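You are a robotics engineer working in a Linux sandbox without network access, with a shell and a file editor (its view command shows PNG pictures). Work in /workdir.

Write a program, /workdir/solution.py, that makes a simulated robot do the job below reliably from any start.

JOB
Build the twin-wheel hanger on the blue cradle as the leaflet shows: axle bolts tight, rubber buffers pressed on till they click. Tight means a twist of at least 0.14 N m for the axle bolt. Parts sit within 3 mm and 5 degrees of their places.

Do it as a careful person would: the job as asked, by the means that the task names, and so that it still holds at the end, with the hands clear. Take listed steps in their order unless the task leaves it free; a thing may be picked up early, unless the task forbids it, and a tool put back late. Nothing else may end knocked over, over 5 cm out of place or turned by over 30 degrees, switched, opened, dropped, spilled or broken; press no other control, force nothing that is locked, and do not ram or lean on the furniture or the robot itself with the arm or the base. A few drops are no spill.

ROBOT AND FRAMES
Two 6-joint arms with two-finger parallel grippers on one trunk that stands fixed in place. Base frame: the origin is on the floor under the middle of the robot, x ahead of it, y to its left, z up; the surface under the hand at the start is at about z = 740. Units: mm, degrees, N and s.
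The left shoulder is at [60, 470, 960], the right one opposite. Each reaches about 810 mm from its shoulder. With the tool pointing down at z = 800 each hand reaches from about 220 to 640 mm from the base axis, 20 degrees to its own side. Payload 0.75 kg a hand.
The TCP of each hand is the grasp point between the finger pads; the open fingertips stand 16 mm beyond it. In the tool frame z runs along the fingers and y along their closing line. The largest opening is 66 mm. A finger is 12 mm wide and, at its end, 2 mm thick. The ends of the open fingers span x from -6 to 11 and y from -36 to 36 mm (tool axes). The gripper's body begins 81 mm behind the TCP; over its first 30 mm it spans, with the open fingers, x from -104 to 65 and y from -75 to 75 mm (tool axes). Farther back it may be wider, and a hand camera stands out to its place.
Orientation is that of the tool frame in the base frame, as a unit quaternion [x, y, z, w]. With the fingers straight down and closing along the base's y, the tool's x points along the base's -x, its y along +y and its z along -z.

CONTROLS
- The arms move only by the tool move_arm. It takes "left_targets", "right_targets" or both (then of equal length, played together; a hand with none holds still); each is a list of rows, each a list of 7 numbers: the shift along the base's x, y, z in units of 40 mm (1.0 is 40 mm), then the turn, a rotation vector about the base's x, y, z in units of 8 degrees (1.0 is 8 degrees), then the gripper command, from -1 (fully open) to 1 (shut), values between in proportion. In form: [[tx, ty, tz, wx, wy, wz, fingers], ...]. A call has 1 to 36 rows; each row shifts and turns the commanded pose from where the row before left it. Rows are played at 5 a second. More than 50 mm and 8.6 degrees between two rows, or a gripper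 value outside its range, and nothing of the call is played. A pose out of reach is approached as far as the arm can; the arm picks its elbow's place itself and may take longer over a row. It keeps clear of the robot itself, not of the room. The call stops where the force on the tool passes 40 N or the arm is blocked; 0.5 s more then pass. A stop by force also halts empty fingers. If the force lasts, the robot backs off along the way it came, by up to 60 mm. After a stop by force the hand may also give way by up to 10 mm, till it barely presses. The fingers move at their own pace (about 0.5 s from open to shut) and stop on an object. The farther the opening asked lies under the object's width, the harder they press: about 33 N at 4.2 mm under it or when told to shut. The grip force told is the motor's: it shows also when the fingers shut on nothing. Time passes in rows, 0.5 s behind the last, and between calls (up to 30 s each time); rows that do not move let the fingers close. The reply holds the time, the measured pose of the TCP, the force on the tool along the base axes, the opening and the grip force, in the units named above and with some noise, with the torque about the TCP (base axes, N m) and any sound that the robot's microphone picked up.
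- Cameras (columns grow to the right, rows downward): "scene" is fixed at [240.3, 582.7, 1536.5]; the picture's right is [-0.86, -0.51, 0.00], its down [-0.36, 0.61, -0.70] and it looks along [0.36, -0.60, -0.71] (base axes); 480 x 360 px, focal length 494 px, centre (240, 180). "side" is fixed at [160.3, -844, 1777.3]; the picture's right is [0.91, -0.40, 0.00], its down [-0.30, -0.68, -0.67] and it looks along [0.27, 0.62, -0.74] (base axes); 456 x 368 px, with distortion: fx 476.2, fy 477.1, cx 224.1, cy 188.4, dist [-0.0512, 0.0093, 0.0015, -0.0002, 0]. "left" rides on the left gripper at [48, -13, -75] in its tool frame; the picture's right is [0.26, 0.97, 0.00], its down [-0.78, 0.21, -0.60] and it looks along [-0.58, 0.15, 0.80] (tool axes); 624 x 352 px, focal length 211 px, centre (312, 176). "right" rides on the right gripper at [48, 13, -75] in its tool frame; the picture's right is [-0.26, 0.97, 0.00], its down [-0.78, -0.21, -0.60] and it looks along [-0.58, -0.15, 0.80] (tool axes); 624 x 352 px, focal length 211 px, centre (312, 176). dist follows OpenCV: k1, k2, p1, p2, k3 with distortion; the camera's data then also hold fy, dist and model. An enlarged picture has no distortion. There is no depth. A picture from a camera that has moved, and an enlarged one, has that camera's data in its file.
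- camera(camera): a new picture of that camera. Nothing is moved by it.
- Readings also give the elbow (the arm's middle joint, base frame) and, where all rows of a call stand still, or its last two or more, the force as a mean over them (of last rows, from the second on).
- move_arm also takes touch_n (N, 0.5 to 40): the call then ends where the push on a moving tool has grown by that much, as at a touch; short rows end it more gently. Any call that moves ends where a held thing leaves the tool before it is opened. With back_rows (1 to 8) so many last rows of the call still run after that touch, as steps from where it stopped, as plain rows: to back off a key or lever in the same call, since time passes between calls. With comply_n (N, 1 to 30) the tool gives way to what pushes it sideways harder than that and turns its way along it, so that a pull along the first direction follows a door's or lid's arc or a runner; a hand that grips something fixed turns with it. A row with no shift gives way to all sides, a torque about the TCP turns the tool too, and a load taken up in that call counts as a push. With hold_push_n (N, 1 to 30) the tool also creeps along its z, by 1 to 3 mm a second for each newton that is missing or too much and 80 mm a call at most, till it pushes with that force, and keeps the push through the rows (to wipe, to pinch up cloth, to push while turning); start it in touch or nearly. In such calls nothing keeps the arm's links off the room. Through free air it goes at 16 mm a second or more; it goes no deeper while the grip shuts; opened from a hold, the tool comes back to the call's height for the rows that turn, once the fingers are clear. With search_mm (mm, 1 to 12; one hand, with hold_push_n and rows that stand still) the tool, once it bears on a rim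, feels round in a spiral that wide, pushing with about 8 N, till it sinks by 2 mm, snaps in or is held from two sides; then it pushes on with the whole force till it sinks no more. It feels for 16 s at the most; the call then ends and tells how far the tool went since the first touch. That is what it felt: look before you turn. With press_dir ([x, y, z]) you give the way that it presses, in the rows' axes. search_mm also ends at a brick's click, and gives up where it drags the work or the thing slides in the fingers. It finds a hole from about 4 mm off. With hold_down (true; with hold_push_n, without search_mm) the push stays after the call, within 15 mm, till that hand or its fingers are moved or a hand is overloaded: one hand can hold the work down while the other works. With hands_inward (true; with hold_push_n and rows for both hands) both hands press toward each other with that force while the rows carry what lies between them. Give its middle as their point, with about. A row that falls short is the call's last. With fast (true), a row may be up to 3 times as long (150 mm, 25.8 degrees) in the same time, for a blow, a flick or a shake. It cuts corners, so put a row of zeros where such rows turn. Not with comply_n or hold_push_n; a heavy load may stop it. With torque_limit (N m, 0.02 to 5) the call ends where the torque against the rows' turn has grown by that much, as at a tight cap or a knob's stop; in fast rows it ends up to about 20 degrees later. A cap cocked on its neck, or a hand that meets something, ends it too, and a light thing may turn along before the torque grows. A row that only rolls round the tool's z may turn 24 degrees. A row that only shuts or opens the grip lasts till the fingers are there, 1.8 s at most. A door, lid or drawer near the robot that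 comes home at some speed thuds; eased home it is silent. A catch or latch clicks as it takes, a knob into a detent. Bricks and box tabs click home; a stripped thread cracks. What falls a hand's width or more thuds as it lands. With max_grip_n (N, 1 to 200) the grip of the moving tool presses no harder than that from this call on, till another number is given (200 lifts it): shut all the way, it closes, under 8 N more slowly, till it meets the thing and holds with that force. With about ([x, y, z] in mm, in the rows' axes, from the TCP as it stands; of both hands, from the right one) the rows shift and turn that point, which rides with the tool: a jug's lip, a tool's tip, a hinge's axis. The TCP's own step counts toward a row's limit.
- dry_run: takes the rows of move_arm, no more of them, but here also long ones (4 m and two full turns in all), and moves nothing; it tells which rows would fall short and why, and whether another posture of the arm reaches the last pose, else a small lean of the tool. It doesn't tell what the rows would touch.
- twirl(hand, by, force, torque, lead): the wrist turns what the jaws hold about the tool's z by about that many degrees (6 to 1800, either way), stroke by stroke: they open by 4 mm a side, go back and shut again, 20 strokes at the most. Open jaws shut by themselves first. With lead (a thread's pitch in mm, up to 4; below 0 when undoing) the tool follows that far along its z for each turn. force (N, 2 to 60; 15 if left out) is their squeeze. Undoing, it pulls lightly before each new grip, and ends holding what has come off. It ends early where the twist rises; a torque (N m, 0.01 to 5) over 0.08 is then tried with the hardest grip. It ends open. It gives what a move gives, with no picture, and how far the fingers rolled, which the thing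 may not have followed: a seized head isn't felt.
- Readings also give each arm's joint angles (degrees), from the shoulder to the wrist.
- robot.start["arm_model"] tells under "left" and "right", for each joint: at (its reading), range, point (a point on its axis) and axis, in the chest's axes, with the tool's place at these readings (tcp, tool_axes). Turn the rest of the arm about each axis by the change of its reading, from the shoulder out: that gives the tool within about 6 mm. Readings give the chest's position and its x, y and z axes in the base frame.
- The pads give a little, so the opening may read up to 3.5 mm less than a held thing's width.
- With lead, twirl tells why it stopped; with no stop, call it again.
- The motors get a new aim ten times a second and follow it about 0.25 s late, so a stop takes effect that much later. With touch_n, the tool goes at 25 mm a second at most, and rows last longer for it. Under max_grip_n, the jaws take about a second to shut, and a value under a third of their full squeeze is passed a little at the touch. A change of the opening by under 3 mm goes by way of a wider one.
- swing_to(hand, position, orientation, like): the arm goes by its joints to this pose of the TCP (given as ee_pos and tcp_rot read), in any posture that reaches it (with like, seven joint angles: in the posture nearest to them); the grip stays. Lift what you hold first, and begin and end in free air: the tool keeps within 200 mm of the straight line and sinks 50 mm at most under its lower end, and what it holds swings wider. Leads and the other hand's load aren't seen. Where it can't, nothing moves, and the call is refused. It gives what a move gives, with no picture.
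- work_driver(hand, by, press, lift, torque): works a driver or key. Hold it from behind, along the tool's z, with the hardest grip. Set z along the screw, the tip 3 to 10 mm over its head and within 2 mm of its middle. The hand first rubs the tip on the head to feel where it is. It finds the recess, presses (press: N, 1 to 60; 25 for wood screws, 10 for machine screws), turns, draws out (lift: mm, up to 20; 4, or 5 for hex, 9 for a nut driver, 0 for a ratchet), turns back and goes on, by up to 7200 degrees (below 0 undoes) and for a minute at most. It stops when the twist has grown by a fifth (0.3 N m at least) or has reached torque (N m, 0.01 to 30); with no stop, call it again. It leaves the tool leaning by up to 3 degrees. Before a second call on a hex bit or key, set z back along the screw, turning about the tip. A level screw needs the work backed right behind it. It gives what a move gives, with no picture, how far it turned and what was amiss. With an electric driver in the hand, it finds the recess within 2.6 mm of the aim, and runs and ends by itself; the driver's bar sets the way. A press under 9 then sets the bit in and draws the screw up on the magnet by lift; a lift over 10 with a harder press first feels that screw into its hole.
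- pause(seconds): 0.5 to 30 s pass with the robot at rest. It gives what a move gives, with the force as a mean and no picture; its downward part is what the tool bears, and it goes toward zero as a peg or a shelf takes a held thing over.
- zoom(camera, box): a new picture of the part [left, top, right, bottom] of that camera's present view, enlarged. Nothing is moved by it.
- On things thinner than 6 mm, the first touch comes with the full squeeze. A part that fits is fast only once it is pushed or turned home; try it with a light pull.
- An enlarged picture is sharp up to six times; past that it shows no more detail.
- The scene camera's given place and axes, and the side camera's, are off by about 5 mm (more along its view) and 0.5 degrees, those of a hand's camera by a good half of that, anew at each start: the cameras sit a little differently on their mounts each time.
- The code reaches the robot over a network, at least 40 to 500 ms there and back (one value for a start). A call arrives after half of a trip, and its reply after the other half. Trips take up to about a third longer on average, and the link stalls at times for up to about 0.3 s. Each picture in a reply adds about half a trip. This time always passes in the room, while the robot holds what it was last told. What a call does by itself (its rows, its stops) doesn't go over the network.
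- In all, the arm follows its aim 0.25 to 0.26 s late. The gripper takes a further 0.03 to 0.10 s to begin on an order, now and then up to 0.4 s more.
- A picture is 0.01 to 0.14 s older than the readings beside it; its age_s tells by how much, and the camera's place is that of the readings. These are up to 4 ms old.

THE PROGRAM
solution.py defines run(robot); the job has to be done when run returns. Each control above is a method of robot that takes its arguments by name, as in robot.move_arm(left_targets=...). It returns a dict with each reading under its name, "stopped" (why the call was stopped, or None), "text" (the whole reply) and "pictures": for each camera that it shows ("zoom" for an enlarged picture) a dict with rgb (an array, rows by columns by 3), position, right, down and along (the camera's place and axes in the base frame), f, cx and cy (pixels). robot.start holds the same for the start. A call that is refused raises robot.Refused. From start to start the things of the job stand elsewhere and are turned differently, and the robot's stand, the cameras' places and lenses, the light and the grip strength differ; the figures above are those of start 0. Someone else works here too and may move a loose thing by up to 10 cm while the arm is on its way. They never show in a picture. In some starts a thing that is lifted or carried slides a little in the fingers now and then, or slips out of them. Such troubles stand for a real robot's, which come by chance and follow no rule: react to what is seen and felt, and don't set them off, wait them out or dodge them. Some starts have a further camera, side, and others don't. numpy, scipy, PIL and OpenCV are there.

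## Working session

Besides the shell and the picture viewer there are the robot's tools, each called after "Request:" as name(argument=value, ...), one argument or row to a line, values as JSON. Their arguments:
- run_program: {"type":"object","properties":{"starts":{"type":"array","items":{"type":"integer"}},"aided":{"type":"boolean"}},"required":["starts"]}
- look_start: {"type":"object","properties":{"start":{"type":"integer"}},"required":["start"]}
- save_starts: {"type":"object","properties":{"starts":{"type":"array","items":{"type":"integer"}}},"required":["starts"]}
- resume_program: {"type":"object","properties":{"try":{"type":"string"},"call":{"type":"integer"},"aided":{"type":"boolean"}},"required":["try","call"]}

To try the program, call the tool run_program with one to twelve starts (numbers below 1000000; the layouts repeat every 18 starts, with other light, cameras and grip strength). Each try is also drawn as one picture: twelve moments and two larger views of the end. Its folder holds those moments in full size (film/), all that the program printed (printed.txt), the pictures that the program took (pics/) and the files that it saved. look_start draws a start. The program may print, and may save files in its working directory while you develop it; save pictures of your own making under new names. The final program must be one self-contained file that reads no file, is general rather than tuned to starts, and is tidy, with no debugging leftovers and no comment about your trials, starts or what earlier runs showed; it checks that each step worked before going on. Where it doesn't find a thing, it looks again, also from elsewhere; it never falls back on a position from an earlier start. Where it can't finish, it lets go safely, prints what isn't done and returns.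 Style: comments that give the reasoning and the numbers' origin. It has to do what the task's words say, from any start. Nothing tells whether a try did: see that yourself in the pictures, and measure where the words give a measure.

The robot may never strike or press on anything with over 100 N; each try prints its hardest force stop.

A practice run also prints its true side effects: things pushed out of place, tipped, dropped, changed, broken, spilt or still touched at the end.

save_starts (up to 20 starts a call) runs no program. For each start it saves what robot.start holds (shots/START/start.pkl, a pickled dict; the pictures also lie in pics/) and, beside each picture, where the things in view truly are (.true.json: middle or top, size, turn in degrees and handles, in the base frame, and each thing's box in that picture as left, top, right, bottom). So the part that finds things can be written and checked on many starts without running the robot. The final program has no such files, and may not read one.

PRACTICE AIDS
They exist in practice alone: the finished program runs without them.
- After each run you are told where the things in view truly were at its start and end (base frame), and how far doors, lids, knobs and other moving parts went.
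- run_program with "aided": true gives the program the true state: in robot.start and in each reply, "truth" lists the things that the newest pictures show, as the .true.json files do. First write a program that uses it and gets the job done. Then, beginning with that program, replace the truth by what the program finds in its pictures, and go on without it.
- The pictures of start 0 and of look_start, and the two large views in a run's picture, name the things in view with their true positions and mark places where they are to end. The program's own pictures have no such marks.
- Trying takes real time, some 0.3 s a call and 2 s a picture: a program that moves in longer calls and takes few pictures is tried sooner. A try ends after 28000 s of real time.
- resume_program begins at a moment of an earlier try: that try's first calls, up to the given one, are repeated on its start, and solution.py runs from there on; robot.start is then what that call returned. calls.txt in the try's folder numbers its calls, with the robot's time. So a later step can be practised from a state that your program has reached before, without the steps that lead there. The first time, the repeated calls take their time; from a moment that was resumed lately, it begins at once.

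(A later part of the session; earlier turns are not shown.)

```bash
cd /workdir && wc -l src/*.py dev/*.py && cat src/a_math.py src/b_shapes.py
```

```text
    94 src/a_math.py
   154 src/b_shapes.py
   248 src/c_vision.py
   111 src/d_things.py
   298 src/e_arm.py
   136 src/f_find.py
   142 src/g_plan.py
   223 src/h_bench.py
   285 src/i_hands.py
   427 src/j_job.py
    15 dev/an1.py
    10 dev/an10.py
     9 dev/an11.py
    11 dev/an12.py
     8 dev/an13.py
    26 dev/an14.py
     8 dev/an15.py
    19 dev/an16.py
     7 dev/an17.py
    14 dev/an18.py
    19 dev/an19.py
    29 dev/an2.py
     8 dev/an20.py
    18 dev/an21.py
    16 dev/an22.py
    15 dev/an23.py
    21 dev/an3.py
    10 dev/an4.py
     8 dev/an5.py
    11 dev/an6.py
    17 dev/an7.py
     7 dev/an8.py
    22 dev/an9.py
    49 dev/ba1.py
    39 dev/ba2.py
    34 dev/ba3.py
     4 dev/build.py
    38 dev/calib.py
    77 dev/dbg.py
    29 dev/e1.py
     8 dev/ed.py
    37 dev/err1.py
    29 dev/err2.py
    53 dev/fing.py
     8 dev/fits.py
    10 dev/fr.py
    30 dev/g.py
    54 dev/geo.py
    10 dev/geo2.py
    37 dev/geo3.py
    18 dev/ins.py
     9 dev/jit.py
    49 dev/kin.py
    24 dev/lay.py
    45 dev/lib.py
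     5 dev/m1.py
    22 dev/mh.py
    14 dev/mont.py
     8 dev/moves.py
     5 dev/notes.py
    40 dev/off.py
    20 dev/p_body.py
    13 dev/prof.py
    15 dev/pt.py
    11 dev/reloc.py
    13 dev/show.py
    17 dev/stud.py
     5 dev/sv.py
    10 dev/t1.py
    29 dev/t10.py
    17 dev/t11.py
    17 dev/t12.py
    58 dev/t2.py
    13 dev/t3.py
    13 dev/t4.py
    38 dev/t5.py
    17 dev/t6.py
    27 dev/t7.py
     8 dev/t8.py
     8 dev/t9.py
     7 dev/tt.py
    11 dev/tw.py
     1 dev/x.py
    20 dev/xd.py
  3619 total
from copy import copy
from functools import lru_cache, partial
from itertools import product

import cv2
import numpy as np
from scipy.optimize import linprog
from scipy.spatial import ConvexHull
from scipy.spatial.transform import Rotation


# ----------------------------------------------------------------------------------------------
# Poses (4 x 4 matrices, mm and degrees)
# ----------------------------------------------------------------------------------------------

UP = np.array([0.0, 0.0, 1.0])
RAD = np.pi / 180
norm = np.linalg.norm


def unit(v):
    v = np.asarray(v, float)
    return v / np.maximum(norm(v, axis=-1, keepdims=True), 1e-12)


def rot(v):
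    return Rotation.from_rotvec(np.array(v, float), degrees=True).as_matrix()


def rotvec(R):
    return Rotation.from_matrix(np.array(R)).as_rotvec(degrees=True)


def rx(a):
    c, s = np.cos(a * RAD), np.sin(a * RAD)
    return np.array([[1, 0, 0], [0, c, -s], [0, s, c]])


def ry(a):
    c, s = np.cos(a * RAD), np.sin(a * RAD)
    return np.array([[c, 0, s], [0, 1, 0], [-s, 0, c]])


def rz(a):
    c, s = np.cos(a * RAD), np.sin(a * RAD)
    return np.array([[c, -s, 0], [s, c, 0], [0, 0, 1]])


def pose(p=(0, 0, 0), R=None):
    T = np.eye(4)
    T[:3, 3] = p
    if R is not None:
        T[:3, :3] = R
    return T


def raised(T, height):
    return pose(height * UP) @ T


def level(T, z):
    """The same place and heading, lying level at a height."""
    return pose([*T[:2, 3], z], rz(heading(T[:, 0])))


def inv(T):
    return pose(-T[:3, :3].T @ T[:3, 3], T[:3, :3].T)


def app(T, X):
    return np.asarray(X, float) @ T[:3, :3].T + T[:3, 3]


def about(point, R):
    """The motion that turns everything by R about a point."""
    point = np.asarray(point, float)
    return pose(point - R @ point, R)


def wrap(a, period=360.0):
    return (a + period / 2) % period - period / 2


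def heading(v):
    return np.degrees(np.arctan2(v[1], v[0]))


def angle(a, b):
    return np.degrees(np.arccos(np.clip(unit(a) @ unit(b), -1, 1)))


def turn_onto(a, b):
    """The shortest rotation that takes direction a to direction b."""
    return rot(unit(np.cross(a, b)) * angle(a, b))


# ----------------------------------------------------------------------------------------------
# Shapes: each gives its outline as seen from an eye, where rays hit it and how far points are from it
# ----------------------------------------------------------------------------------------------

# Typical colours. Only the direction of the contrast between two of them is used.
COLOURS = dict(bench=(150, 152, 150), blue=(95, 135, 175), wood=(225, 190, 140), dark=(55, 55, 58),
               brass=(150, 108, 20), red=(175, 45, 40), white=(245, 238, 220), zinc=(205, 205, 208),
               steel=(150, 150, 150), black=(18, 18, 17), hole=(30, 27, 22))
MATERIAL = {name: i for i, name in enumerate(COLOURS)}


def along(a, b, step):
    """Points spread along a straight edge, clear of its corners, with their direction."""
    n = max(1, int(norm(b - a) / step))
    s = (np.arange(n)[:, None] + 0.5) / n
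    return a + s * (b - a), np.tile(unit(b - a), (n, 1))


def circle(centre, radius, step):
    a = np.linspace(0, 2 * np.pi, max(12, int(2 * np.pi * radius / step)), endpoint=False)
    out = np.c_[np.cos(a), np.sin(a), 0 * a]
    return centre + radius * out, np.cross(UP, out), out


class Hull:
    """The convex solid round some corners. With creases, edges between two seen faces count too."""

    def __init__(self, corners, material, creases=False):
        self.corners, self.material, self.creases = np.array(corners, float), MATERIAL[material], creases
        hull = ConvexHull(self.corners)
        planes, face = np.unique(hull.equations.round(5) + 0.0, axis=0, return_inverse=True)
        self.normals, self.offsets, face = planes[:, :3], -planes[:, 3], face.ravel()
        self.edges = []
        for i, triangle in enumerate(hull.simplices):
            for k, j in enumerate(hull.neighbors[i]):
                if face[i] < face[j]:
                    a, b = self.corners[np.delete(triangle, k)]
                    forward = np.cross(b - a, self.corners[triangle[k]] - a) @ self.normals[face[i]] > 0
                    self.edges.append((*((a, b) if forward else (b, a)), face[i], face[j]))

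    def outline(self, eye, step):
        """Edges run anticlockwise round the faces that are turned to the eye."""
        front = self.normals @ eye > self.offsets
        return [along(*((a, b) if front[f] else (b, a)), step) for a, b, f, g in self.edges
                if front[f] != front[g] or (self.creases and front[f])]

    def hit(self, eye, rays):
        slope = rays @ self.normals.T
        slope[abs(slope) < 1e-9] = 1e-9
        t = (self.offsets - self.normals @ eye) / slope
        enter = np.where(slope < 0, t, -np.inf).max(1)
        leave = np.where(slope >= 0, t, np.inf).min(1)
        return np.where((enter < leave) & (enter > 0), enter, np.inf)

    def gap(self, X):
        return (X @ self.normals.T - self.offsets).max(1)


def box(x0, x1, y0, y1, z0, z1, material, creases=False):
    return Hull(list(product((x0, x1), (y0, y1), (z0, z1))), material, creases)


class Cylinder:
    """An upright cylinder; ends tells which of its two rims are sharp enough to be measured."""

    def __init__(self, x, y, radius, z0, z1, material, ends=(True, True), creases=False):
        self.centre, self.radius, self.z0, self.z1 = np.array([x, y, 0.0]), radius, z0, z1
        self.material, self.ends, self.creases = MATERIAL[material], ends, creases

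    def outline(self, eye, step):
        edges = []
        for z, sign, sharp in ((self.z0, -1, self.ends[0]), (self.z1, 1, self.ends[1])):
            X, T, out = circle(self.centre + z * UP, self.radius, step)
            wall, face = ((eye - X) * out).sum(1) > 0, sign * (eye[2] - z) > 0
            keep = ((wall != face) | (self.creases and face)) & sharp
            edges.append((X[keep], T[keep] * (sign if face else -sign)))
        d = (eye - self.centre)[:2]
        if norm(d) > 1.3 * self.radius:
            for sign in (1, -1):
                p = self.centre + rz(heading(d) + sign * np.degrees(np.arccos(self.radius / norm(d))))[:, 0] * self.radius
                edges.append(along(*[p + self.z0 * UP, p + self.z1 * UP][::sign], step))
        return edges

    def hit(self, eye, rays):
        o = (eye - self.centre)[:2]
        a, b = np.maximum((rays[:, :2] ** 2).sum(1), 1e-12), rays[:, :2] @ o
        disc = b * b - a * (o @ o - self.radius ** 2)
        root = np.sqrt(np.maximum(disc, 0))
        tz = (np.array([self.z0, self.z1]) - eye[2]) / np.where(abs(rays[:, 2:]) < 1e-9, 1e-9, rays[:, 2:])
        enter, leave = np.maximum((-b - root) / a, tz.min(1)), np.minimum((-b + root) / a, tz.max(1))
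        return np.where((disc > 0) & (enter < leave) & (enter > 0), enter, np.inf)

    def gap(self, X):
        return np.maximum(norm(X[:, :2] - self.centre[:2], axis=1) - self.radius, np.maximum(self.z0 - X[:, 2], X[:, 2] - self.z1))


class Spot:
    """A round mark on a top face, such as the mouth of a hole."""

    def __init__(self, x, y, radius, z, material):
        self.centre, self.radius, self.material = np.array([x, y, z + 0.02]), radius, MATERIAL[material]
        self.creases = True

    def outline(self, eye, step):
        return [circle(self.centre, self.radius, step)[:2]] if eye[2] > self.centre[2] else []

    def hit(self, eye, rays):
        t = (self.centre[2] - eye[2]) / np.minimum(rays[:, 2], -1e-9)
        inside = norm(eye[:2] + t[:, None] * rays[:, :2] - self.centre[:2], axis=1) < self.radius
        return np.where(inside & (t > 0), t, np.inf)

    def gap(self, X):
        return norm(X - self.centre, axis=1)


class Body:
    """A rigid thing: shapes to be measured, further ones that only hide things, and a pose."""

    def __init__(self, name, shapes, hiding=(), T=None):
        self.name, self.shapes, self.hiding, self.T = name, list(shapes), list(hiding), T
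        self.held, self.centre = False, np.zeros(3)

    @property
    def p(self):
        return self.T[:3, 3]

    @property
    def middle(self):
        return app(self.T, self.centre)

    def outline(self, eye, step):
        local = app(inv(self.T), eye)
        found = [(X, D, np.full(len(X), i)) for i, s in enumerate(self.shapes) for X, D in s.outline(local, step)]
        X, D, index = (np.concatenate(part) for part in zip(*found, (np.zeros((0, 3)), np.zeros((0, 3)), np.zeros(0, int))))
        return app(self.T, X), D @ self.T[:3, :3].T, index

    def gap(self, X):
        """How far the nearest of these points is outside the body (a lower bound; below 0 inside)."""
        local = app(inv(self.T), X)
        return min(shape.gap(local).min() for shape in self.shapes + self.hiding)


def cast(bodies, eye, rays):
    """Distance and material of what each unit ray meets first (the bench if nothing else)."""
    depth, material = np.full(len(rays), np.inf), np.full(len(rays), MATERIAL['bench'])
    for body in bodies:
        local, local_rays = app(inv(body.T), eye), rays @ body.T[:3, :3]
        for shape in body.shapes + body.hiding:
            t = shape.hit(local, local_rays)
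            material[t < depth] = shape.material
            depth = np.minimum(depth, t)
    return depth, material
```

```bash
cd /workdir && cat src/c_vision.py src/d_things.py
```

```text
# ----------------------------------------------------------------------------------------------
# Pictures, and fitting the outlines of known shapes to the edges in them
# ----------------------------------------------------------------------------------------------

def tones(rgb):
    """Log brightness and two log colour ratios: their steps don't change with light or colour cast."""
    r, g, b = np.moveaxis(np.log(np.asarray(rgb, np.float32) + 14), -1, 0)
    return np.stack([(r + 2 * g + b) / 4, 1.4 * (r - b), 1.4 * (r + b - 2 * g)], -1)


def contrast_table():
    """For each inner and outer material the direction of the step across their edge; 0 if unknown."""
    t = tones(list(COLOURS.values())) * [0.5, 1, 1]
    table = unit(t[None] - t[:, None])
    steel = MATERIAL['steel']
    for other, name in enumerate(COLOURS):
        if name in ('blue', 'wood', 'brass', 'red'):
            table[steel, other, 0] = table[other, steel, 0] = 0
        elif name not in ('black', 'hole'):       # bright steel mirrors both light and dark
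            table[steel, other] = table[other, steel] = 0
    return unit(table)


CONTRAST = contrast_table()
FAINT, CLEAR = 0.012, 0.05      # edge strengths (log units a pixel): above the grain, and beyond doubt


class Picture:
    def __init__(self, data):
        self.rgb = np.ascontiguousarray(data['rgb'])
        self.f, self.centre = data['f'], np.array([data['cx'], data['cy']])
        self.size = np.array(self.rgb.shape[1::-1])
        u, _, vt = np.linalg.svd(np.array([data['right'], data['down'], data['along']], float).T)
        self.read = pose(data['position'], u @ vt)      # the camera's pose as the motors tell it
        self.tones = tones(cv2.GaussianBlur(self.rgb.astype(np.float32), (0, 0), 0.7))
        self.blocked = np.zeros(self.rgb.shape[:2], np.uint8)

    def project(self, X):
        return X[..., :2] / np.maximum(X[..., 2:], 1e-3) * self.f + self.centre

    def rays(self, uv):
        n = (np.asarray(uv, float) - self.centre) / self.f
        return unit(np.concatenate([n, np.ones_like(n[..., :1])], -1))

    def sample(self, image, uv):
        uv = (uv - 0.5).astype(np.float32)
        return cv2.remap(image, uv[..., 0], uv[..., 1], cv2.INTER_LINEAR, borderMode=cv2.BORDER_REPLICATE)

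    def shows(self, uv, margin=3, over_fingers=False):
        inside = ((uv > margin) & (uv < self.size - margin)).all(-1)
        col, row = np.moveaxis(np.clip(uv, 0, self.size - 1).astype(int), -1, 0)
        return inside & (over_fingers | (self.blocked[row, col] == 0))


class View:
    """Pictures that one camera took at rest. T is the best guess of that camera's true pose."""

    def __init__(self, picture, T):
        self.pictures, self.T, self.read = [picture], T, picture.read
        self.fingers = []       # posed in the camera's frame

    @property
    def p(self):
        return self.T[:3, 3]

    def camera(self, picture):
        return self.T @ inv(self.read) @ picture.read

    def mask_fingers(self, picture):
        step = 4
        uv = np.stack(np.meshgrid(*[np.arange(step / 2, n, step) for n in picture.size]), -1)
        depth, _ = cast(self.fingers, np.zeros(3), picture.rays(uv.reshape(-1, 2)))
        mask = cv2.resize(np.isfinite(depth).reshape(uv.shape[:2]).astype(np.uint8), picture.rgb.shape[1::-1],
                          interpolation=cv2.INTER_NEAREST)
        picture.blocked = cv2.dilate(mask, np.ones((2 * step + 1, 2 * step + 1), np.uint8))

    def project(self, X, picture=None):
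        picture = picture or self.pictures[0]
        return picture.project(app(inv(self.camera(picture)), X))

    def on_plane(self, uv, z, picture=None):
        picture = picture or self.pictures[0]
        C = self.camera(picture)
        rays = picture.rays(uv) @ C[:3, :3].T
        return C[:3, 3] + rays * ((z - C[2, 3]) / np.minimum(rays[..., 2], -1e-3))[..., None]


class Edges:
    """The visible outline points of one body in one picture."""

    def __init__(self, view, picture, body, scene, spacing=5.0):
        self.view, self.picture, self.body = view, picture, body
        C = view.camera(picture)
        eye = C[:3, 3]
        X, D, index = body.outline(eye, float(np.clip(spacing * norm(body.p - eye) / picture.f, 0.5, 6)))
        Xc = app(inv(C), X)
        uv = picture.project(Xc)
        keep = (Xc[:, 2] > 15) & picture.shows(uv, 3, body.held)
        X, D, Xc, uv, index = X[keep], D[keep], Xc[keep], uv[keep], index[keep]
        run = unit(picture.project(Xc + 0.1 * D @ C[:3, :3]) - uv)
        normal = np.c_[-run[:, 1], run[:, 0]]
        # A ray just inside and one just outside the edge tell if it is hidden, and what lies behind it.
        distance = norm(Xc, axis=1)
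        side = normal * (0.15 * picture.f / distance)[:, None]
        fingers = [Body(f.name, f.shapes, f.hiding, view.T @ f.T) for f in view.fingers if body.held]
        depth, material = cast([body] + [b for b in scene if b is not body] + fingers, eye,
                               picture.rays(np.r_[uv - side, uv + side]) @ C[:3, :3].T)
        (inside, outside), (inner, outer) = depth.reshape(2, -1), material.reshape(2, -1)
        own = np.array([s.material for s in body.shapes])[index]
        creases = np.array([getattr(s, 'creases', False) for s in body.shapes])[index]
        keep = (np.minimum(inside, outside) > distance - 1.5) & (inner == own) & ((outer != own) | creases)
        self.X, self.uv, self.normal, self.index = X[keep], uv[keep], normal[keep], index[keep]
        self.local = app(inv(body.T), self.X)
        self.contrast = CONTRAST[own[keep], outer[keep]]
        self.by_brightness = ~self.contrast.any(1) | (own[keep] == MATERIAL['brass'])       # glare washes brass out

    def __len__(self):
        return len(self.X)

    def profile(self, reach):
        """Strength of an edge of the expected kind at each pixel step across the outline, and the brightness there."""
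        steps = np.arange(-reach - 1, reach + 2.0)
        uv = self.uv[:, None] + steps[:, None] * self.normal[:, None]
        run = np.c_[self.normal[:, 1], -self.normal[:, 0]][:, None]
        values = sum(self.picture.sample(self.picture.tones, uv + k * run) for k in (-1.3, 0, 1.3)) / 3
        slope = (values[:, 2:] - values[:, :-2]) / 2
        strength = np.maximum((slope * self.contrast[:, None]).sum(2), abs(slope[..., 0]) * self.by_brightness[:, None])
        return strength * self.picture.shows(uv[:, 1:-1], 1, self.body.held), np.exp(values[:, 1:-1, 0])

    def peaks(self, reach):
        """The edges in each profile: their places to a fraction of a pixel, and how clear each is. The place
        is taken from the plain brightness, as its logarithm pulls a blurred edge toward the darker side."""
        strength, brightness = self.profile(reach)
        slope, strength = strength * brightness, strength[:, 1:-1]
        left, mid, right = slope[:, :-2], slope[:, 1:-1], slope[:, 2:]
        is_peak = (mid > left) & (mid >= right) & (strength > FAINT)
        place = np.arange(1 - reach, reach) + 0.5 * (left - right) / np.minimum(left - 2 * mid + right, -1e-9) * is_peak
        return place, is_peak * strength / (strength + CLEAR)

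    def jacobian(self, freedom):
        """Pixels across the outline for a standard deviation of each of the freedom's six moves."""
        sign = sum(1 if thing is self.body else -1 if thing is self.view else 0 for thing in freedom.things)
        if sign == 0:
            return np.zeros((len(self), 6))
        C = self.view.camera(self.picture)
        Xc = app(inv(C), self.X)
        g = np.c_[self.normal, -(self.normal * Xc[:, :2]).sum(1) / Xc[:, 2]] * self.picture.f / Xc[:, 2:] @ C[:3, :3].T
        F = freedom.frame
        return sign * np.c_[g @ F[:3, :3], np.cross(self.X - F[:3, 3], g) @ F[:3, :3] * RAD] @ freedom.root


class Freedom:
    """Bodies or views that may move as one, by 3 shifts and 3 turns in a frame's axes. Sigma gives six
    standard deviations or their covariance; after a fit, doubt is the covariance that is left."""

    def __init__(self, things, sigma, frame=None):
        self.things = things if isinstance(things, list) else [things]
        self.doubt = np.diag(np.maximum(sigma, 1e-4) ** 2) if np.ndim(sigma) == 1 else sigma
        self.root = np.linalg.cholesky(self.doubt)
        self.frame = pose(self.things[0].p) if frame is None else frame.copy()
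        self.steps = np.zeros(6)        # how far it has moved, in standard deviations

    @property
    def moved(self):
        return self.root @ self.steps

    def move(self, steps):
        step = self.root @ steps
        shift = self.frame[:3, :3] @ step[:3]
        motion = pose(shift) @ about(self.frame[:3, 3], rot(self.frame[:3, :3] @ step[3:]))
        for thing in self.things:
            thing.T = motion @ thing.T
        self.frame[:3, 3] += shift
        self.steps = self.steps + steps


def stacked(edges, freedoms):
    return np.vstack([np.hstack([e.jacobian(f) for f in freedoms]) for e in edges])


def search(edges, freedoms, reach):
    """Cross-entropy search for the move that lays the most outline on edges, far from the first guess."""
    moved = np.concatenate([f.steps for f in freedoms])
    J = stacked(edges, freedoms)
    strength = np.vstack([e.profile(reach)[0] for e in edges])
    thin = slice(None, None, len(J) // 300 + 1)
    J, strength = J[thin].astype(np.float32), strength[thin]
    strength = np.pad(strength ** 2 / (strength ** 2 + CLEAR ** 2), ((0, 0), (1, 1))).astype(np.float32)
    rng, rows = np.random.default_rng(0), np.arange(len(J))
    draws = rng.normal(size=(3000, len(moved))) - moved
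    draws[0] = 0
    for slack in np.geomspace(max(reach / 8, 1.5), 1.0, 7):
        width = 2 * int(slack / 2) + 1
        wide = cv2.GaussianBlur(cv2.dilate(strength, np.ones((1, width))), (2 * int(2 * slack) + 1, 1), slack * 0.7)
        columns = np.clip(np.rint(draws.astype(np.float32) @ J.T) + reach + 1, 0, 2 * reach + 2).astype(int)
        score = wide[rows, columns].mean(1) - 0.003 * ((draws + moved) ** 2).sum(1)
        best = draws[np.argsort(-score)[:30]]
        # New draws round the best ones, scattered so that the outline moves by about the slack.
        scatter = np.linalg.cholesky(np.linalg.inv(J.T @ J / len(J) / (0.6 * slack) ** 2 + 6 * np.eye(len(moved))))
        draws = np.r_[best, best[rng.integers(0, 30, 900)] + rng.normal(size=(900, len(moved))) @ scatter.T]
    for i, f in enumerate(freedoms):
        f.move(best[0, 6 * i:6 * i + 6])


def fit(views, bodies, freedoms, scene=(), coarse=True):
    """Moves the freedoms till the bodies' outlines lie on the pictures' edges.

    Returns, for each body, the share of its visible outline that was found and the number of points."""
    views = views if isinstance(views, list) else [views]
    scene = list(dict.fromkeys([*bodies, *scene]))

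    def outlines():
        found = [Edges(v, p, b, scene) for v in views for p in v.pictures for b in bodies]
        return [e for e in found if len(e)]

    for scale in (2.5, 0.8) if coarse else ():
        edges = outlines()
        if edges:
            spread = norm(stacked(edges, freedoms), axis=1)
            search(edges, freedoms, int(np.clip(scale * np.percentile(spread, 80), 5, 90)))
    result = {b: (0.0, 0) for b in bodies}
    for gate in (5.0, 3.0, 2.0):
        edges = outlines()
        if not edges:
            break
        J = stacked(edges, freedoms)
        place, clear = map(np.vstack, zip(*(e.peaks(8) for e in edges)))
        moved = np.concatenate([f.steps for f in freedoms])
        step, rows = np.zeros(len(moved)), np.arange(len(J))
        for _ in range(6):
            miss = place - (J @ step)[:, None]
            weight = clear * np.maximum(1 - (miss / gate) ** 2, 0) ** 2
            pick = weight.argmax(1)
            # Neighbouring points share their errors, so each counts as if it were 1.5 pixels unsure.
            w = weight[rows, pick] / 1.5 ** 2
            H = J.T @ (J * w[:, None]) + np.eye(len(moved))
            step = np.linalg.solve(H, J.T @ (w * place[rows, pick]) - moved)
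        for i, f in enumerate(freedoms):
            own = slice(6 * i, 6 * i + 6)
            f.move(step[own])
            f.doubt = f.root @ np.linalg.inv(H)[own, own] @ f.root.T
        good = (abs(miss[rows, pick]) < 1.3) & (clear[rows, pick] > 0.25)
        owner = np.concatenate([np.full(len(e), bodies.index(e.body)) for e in edges])
        result = {b: (float(good[owner == i].sum() / max((owner == i).sum(), 1)), int((owner == i).sum()))
                  for i, b in enumerate(bodies)}
    return result


# ----------------------------------------------------------------------------------------------
# The things of the job. Sizes were measured in enlarged pictures; each origin is on the underside.
# ----------------------------------------------------------------------------------------------

BENCH = 740.0
CRADLE_TOP, REST_TOP = 16.0, 12.0
PINS, PIN_TOP = (-25.0, -67.0), 10.0         # x on the cradle; height over its top
FRAME_SEAT = pose([45.0, 0, CRADLE_TOP])    # the frame's origin (middle of its crossbar) on the cradle
PLATE, FORK_UNDER, FORK_TOP, STUD_TOP = 4.0, 24.0, 27.5, 17.0
AXLE_Y, STUD_Y = 50.0, 106.0
FRAME_WEIGHT_AT = (-12.0, 0.0)              # from the sizes of its plates
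SIDES = dict(left=1, right=-1)


def make_cradle():
    z = CRADLE_TOP
    shapes = [box(-89.7, 89.7, -121.8, 121.8, 0.5, z, 'blue')]
    shapes += [box(-40, 21, s * 21.1, s * 79.2, z + 0.5, z + PLATE + 0.3, 'wood') for s in (1, -1)]
    shapes += [Cylinder(x, 0, 2.8, z + PIN_TOP - 0.1, z + PIN_TOP, 'steel', (False, True)) for x in PINS]
    return Body('cradle', shapes, [Cylinder(x, 0, 4.8, z, z + PIN_TOP - 3, 'steel') for x in PINS])


def make_frame():
    shapes = [box(-22, 22, -118, 118, 0, PLATE, 'dark'), box(-130, -22, -18, 18, 0, PLATE, 'dark')]
    shapes += [Spot(x - FRAME_SEAT[0, 3], 0, 5.9, PLATE, 'steel') for x in PINS]
    for s in (1, -1):
        y0, y1 = s * AXLE_Y - 13, s * AXLE_Y + 13
        shapes += [box(-12.8, 32.7, y0, y1, FORK_UNDER, FORK_TOP, 'dark', True), box(29, 32.7, y0, y1, 0, FORK_UNDER, 'dark'),
                   box(22, 29, y0, y1, 0, PLATE, 'dark'), Spot(0, s * AXLE_Y, 7.55, FORK_TOP, 'steel'),
                   Spot(0, s * AXLE_Y, 4.5, PLATE, 'hole'), Cylinder(0, s * STUD_Y, 3, PLATE, STUD_TOP - 1, 'steel')]
    frame = Body('frame', shapes)
    frame.centre, frame.radius = np.array([-40, 0, 10]), 110
    frame.corners = np.array([(x, s * y, 0) for x, y in ((-130, 18), (-22, 118), (22, 118), (33, 63)) for s in (1, -1)])
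    frame.underside = np.array([(x, y, 0) for x0, x1, half in ((-22, 22, 118), (-130, -22, 18))
                                for x in np.linspace(x0, x1, (x1 - x0) // 7 + 2) for y in np.linspace(-half, half, half // 4 + 2)])
    return frame


def make_rest():
    """The wooden T that the frame starts on. Its sides lie in shadow, so only its top is measured."""
    bars = (44.5, 68.5, -55, 55), (-68.5, 44.5, -7, 7)
    return Body('rest', [box(*bar, REST_TOP - 0.1, REST_TOP, 'wood', True) for bar in bars], [box(*bar, 0, REST_TOP - 0.1, 'wood') for bar in bars])


# Where the small parts stand on their board: x along it and the height of their undersides.
ON_BOARD, BOARD_ROWS = dict(bush=(25, 20), washer=(-25, 29), buffer=(-75, 20)), (26, -26)


def make_board():
    shapes = [box(-100, 100, -52, 52, 0, 20, 'wood')] + [Spot(75, y, 4.1, 20, 'hole') for y in BOARD_ROWS]
    x, z = ON_BOARD['washer']
    return Body('board', shapes, [Cylinder(x, y, 9, 20, z, 'wood') for y in BOARD_ROWS])


PART_NAMES = ('wheel', 'bush', 'washer', 'bolt', 'buffer')


def hexagon(across_flats, z):
    return [(*rz(30 + 60 * k)[:2, 0] * across_flats / 2 / np.cos(30 * RAD), z) for k in range(6)]


class Part(Body):
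    """A round part, upright when its z points up. The fingers hold it at the height grip, where it is
    width wide, and reach below under that height. Rests gives each tilt at which it can lie on a floor,
    with the height of its origin then."""

    def __init__(self, name):
        self.rests = dict(bush={0: 0, 78: 5.7, 180: 27}, bolt={80: 3.8}, buffer={0: 0, 90: 9}).get(name, {0: 0})
        if name == 'wheel':         # the upper lip of the grooved rim
            self.height, self.grip, self.width, self.below = 18.0, 16.5, 56.0, 10.0
            shapes = [Cylinder(0, 0, 28, 15, 17, 'white', (False, True), True), Spot(0, 0, 7.2, 17, 'hole')]
            hiding = [Cylinder(0, 0, 24, 3, 15, 'white'), Cylinder(0, 0, 28, 0, 3, 'white')]
        elif name == 'bush':        # the flange
            self.height, self.grip, self.width, self.below = 27.0, 25.5, 22.0, 4.5
            shapes = [Cylinder(0, 0, 11, 24, 27, 'brass', creases=True), Cylinder(0, 0, 7, 2, 24, 'brass', (False, False)),
                      Cylinder(0, 0, 5.6, 0, 2, 'brass', (True, False)), Spot(0, 0, 5.3, 27, 'brass')]
            hiding = []
        elif name == 'washer':
            self.height, self.grip, self.width, self.below = 2.0, 1.0, 22.0, 4.2
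            shapes, hiding = [Cylinder(0, 0, 11, 0, 2, 'zinc'), Spot(0, 0, 4.3, 2, 'hole')], []
        elif name == 'bolt':        # the head, across its corners
            self.height, self.grip, self.width, self.below = 42.0, 36.0, 22.0, 4.0
            shapes = [Hull(hexagon(19, 30.5) + hexagon(19, 41.2), 'steel', True), Cylinder(0, 0, 4, 0.6, 30.5, 'steel', (False, False)),
                      Cylinder(0, 0, 3.5, 0, 0.6, 'steel', (True, False))]
            hiding = []
        else:
            self.height, self.grip, self.width, self.below = 19.0, 13.0, 18.0, 6.0
            shapes, hiding = [Cylinder(0, 0, 9, 0, 18, 'red')], []      # its rounded top looks 1 mm lower
        super().__init__(name, shapes, hiding)
        self.centre, self.radius = self.height / 2 * UP, max(self.width, self.height) / 2
        self.corners = np.array(hexagon(self.width, 0) + hexagon(self.width, self.height))

    def resting(self, tilt, yaw):
        """Its pose at rest on a floor at z = 0, its middle over the origin and its top tilted toward the yaw."""
        R = rz(yaw) @ ry(tilt)
        return pose([*(-R[:2, 2] * self.height / 2), self.rests[tilt]], R)


# Cross-sections of a finger in the tool's frame: z, then x from and to, and y from and to, counted from
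# half the opening. The first two span its wedge, whose inner face falls back by 4.6 degrees.
TIP_Z, TIP_X = 16.0, (-2.2, 7.7)
FINGER_WEDGE = [(TIP_Z, *TIP_X, 0.15, 1.8), (-58, -25.7, 23.3, 6.15, 31.8)]
FINGER_ROOT = [(-40, -21, 21, 4, 26), (-47, -23, 27, 4, 28), (-53, -25, 30, 4, 30), (-80, -25, 30, 4, 38)]


def make_fingers(opening, tool):
    def hull(sections, side):
        return Hull([(x, side * y, z) for z, x0, x1, y0, y1 in sections for x in (x0, x1) for y in (y0, y1)], 'black')
    return [Body('finger', [hull(FINGER_WEDGE, s)], [hull(FINGER_ROOT, s)], tool @ pose([0, s * opening / 2, 0])) for s in (1, -1)]
```

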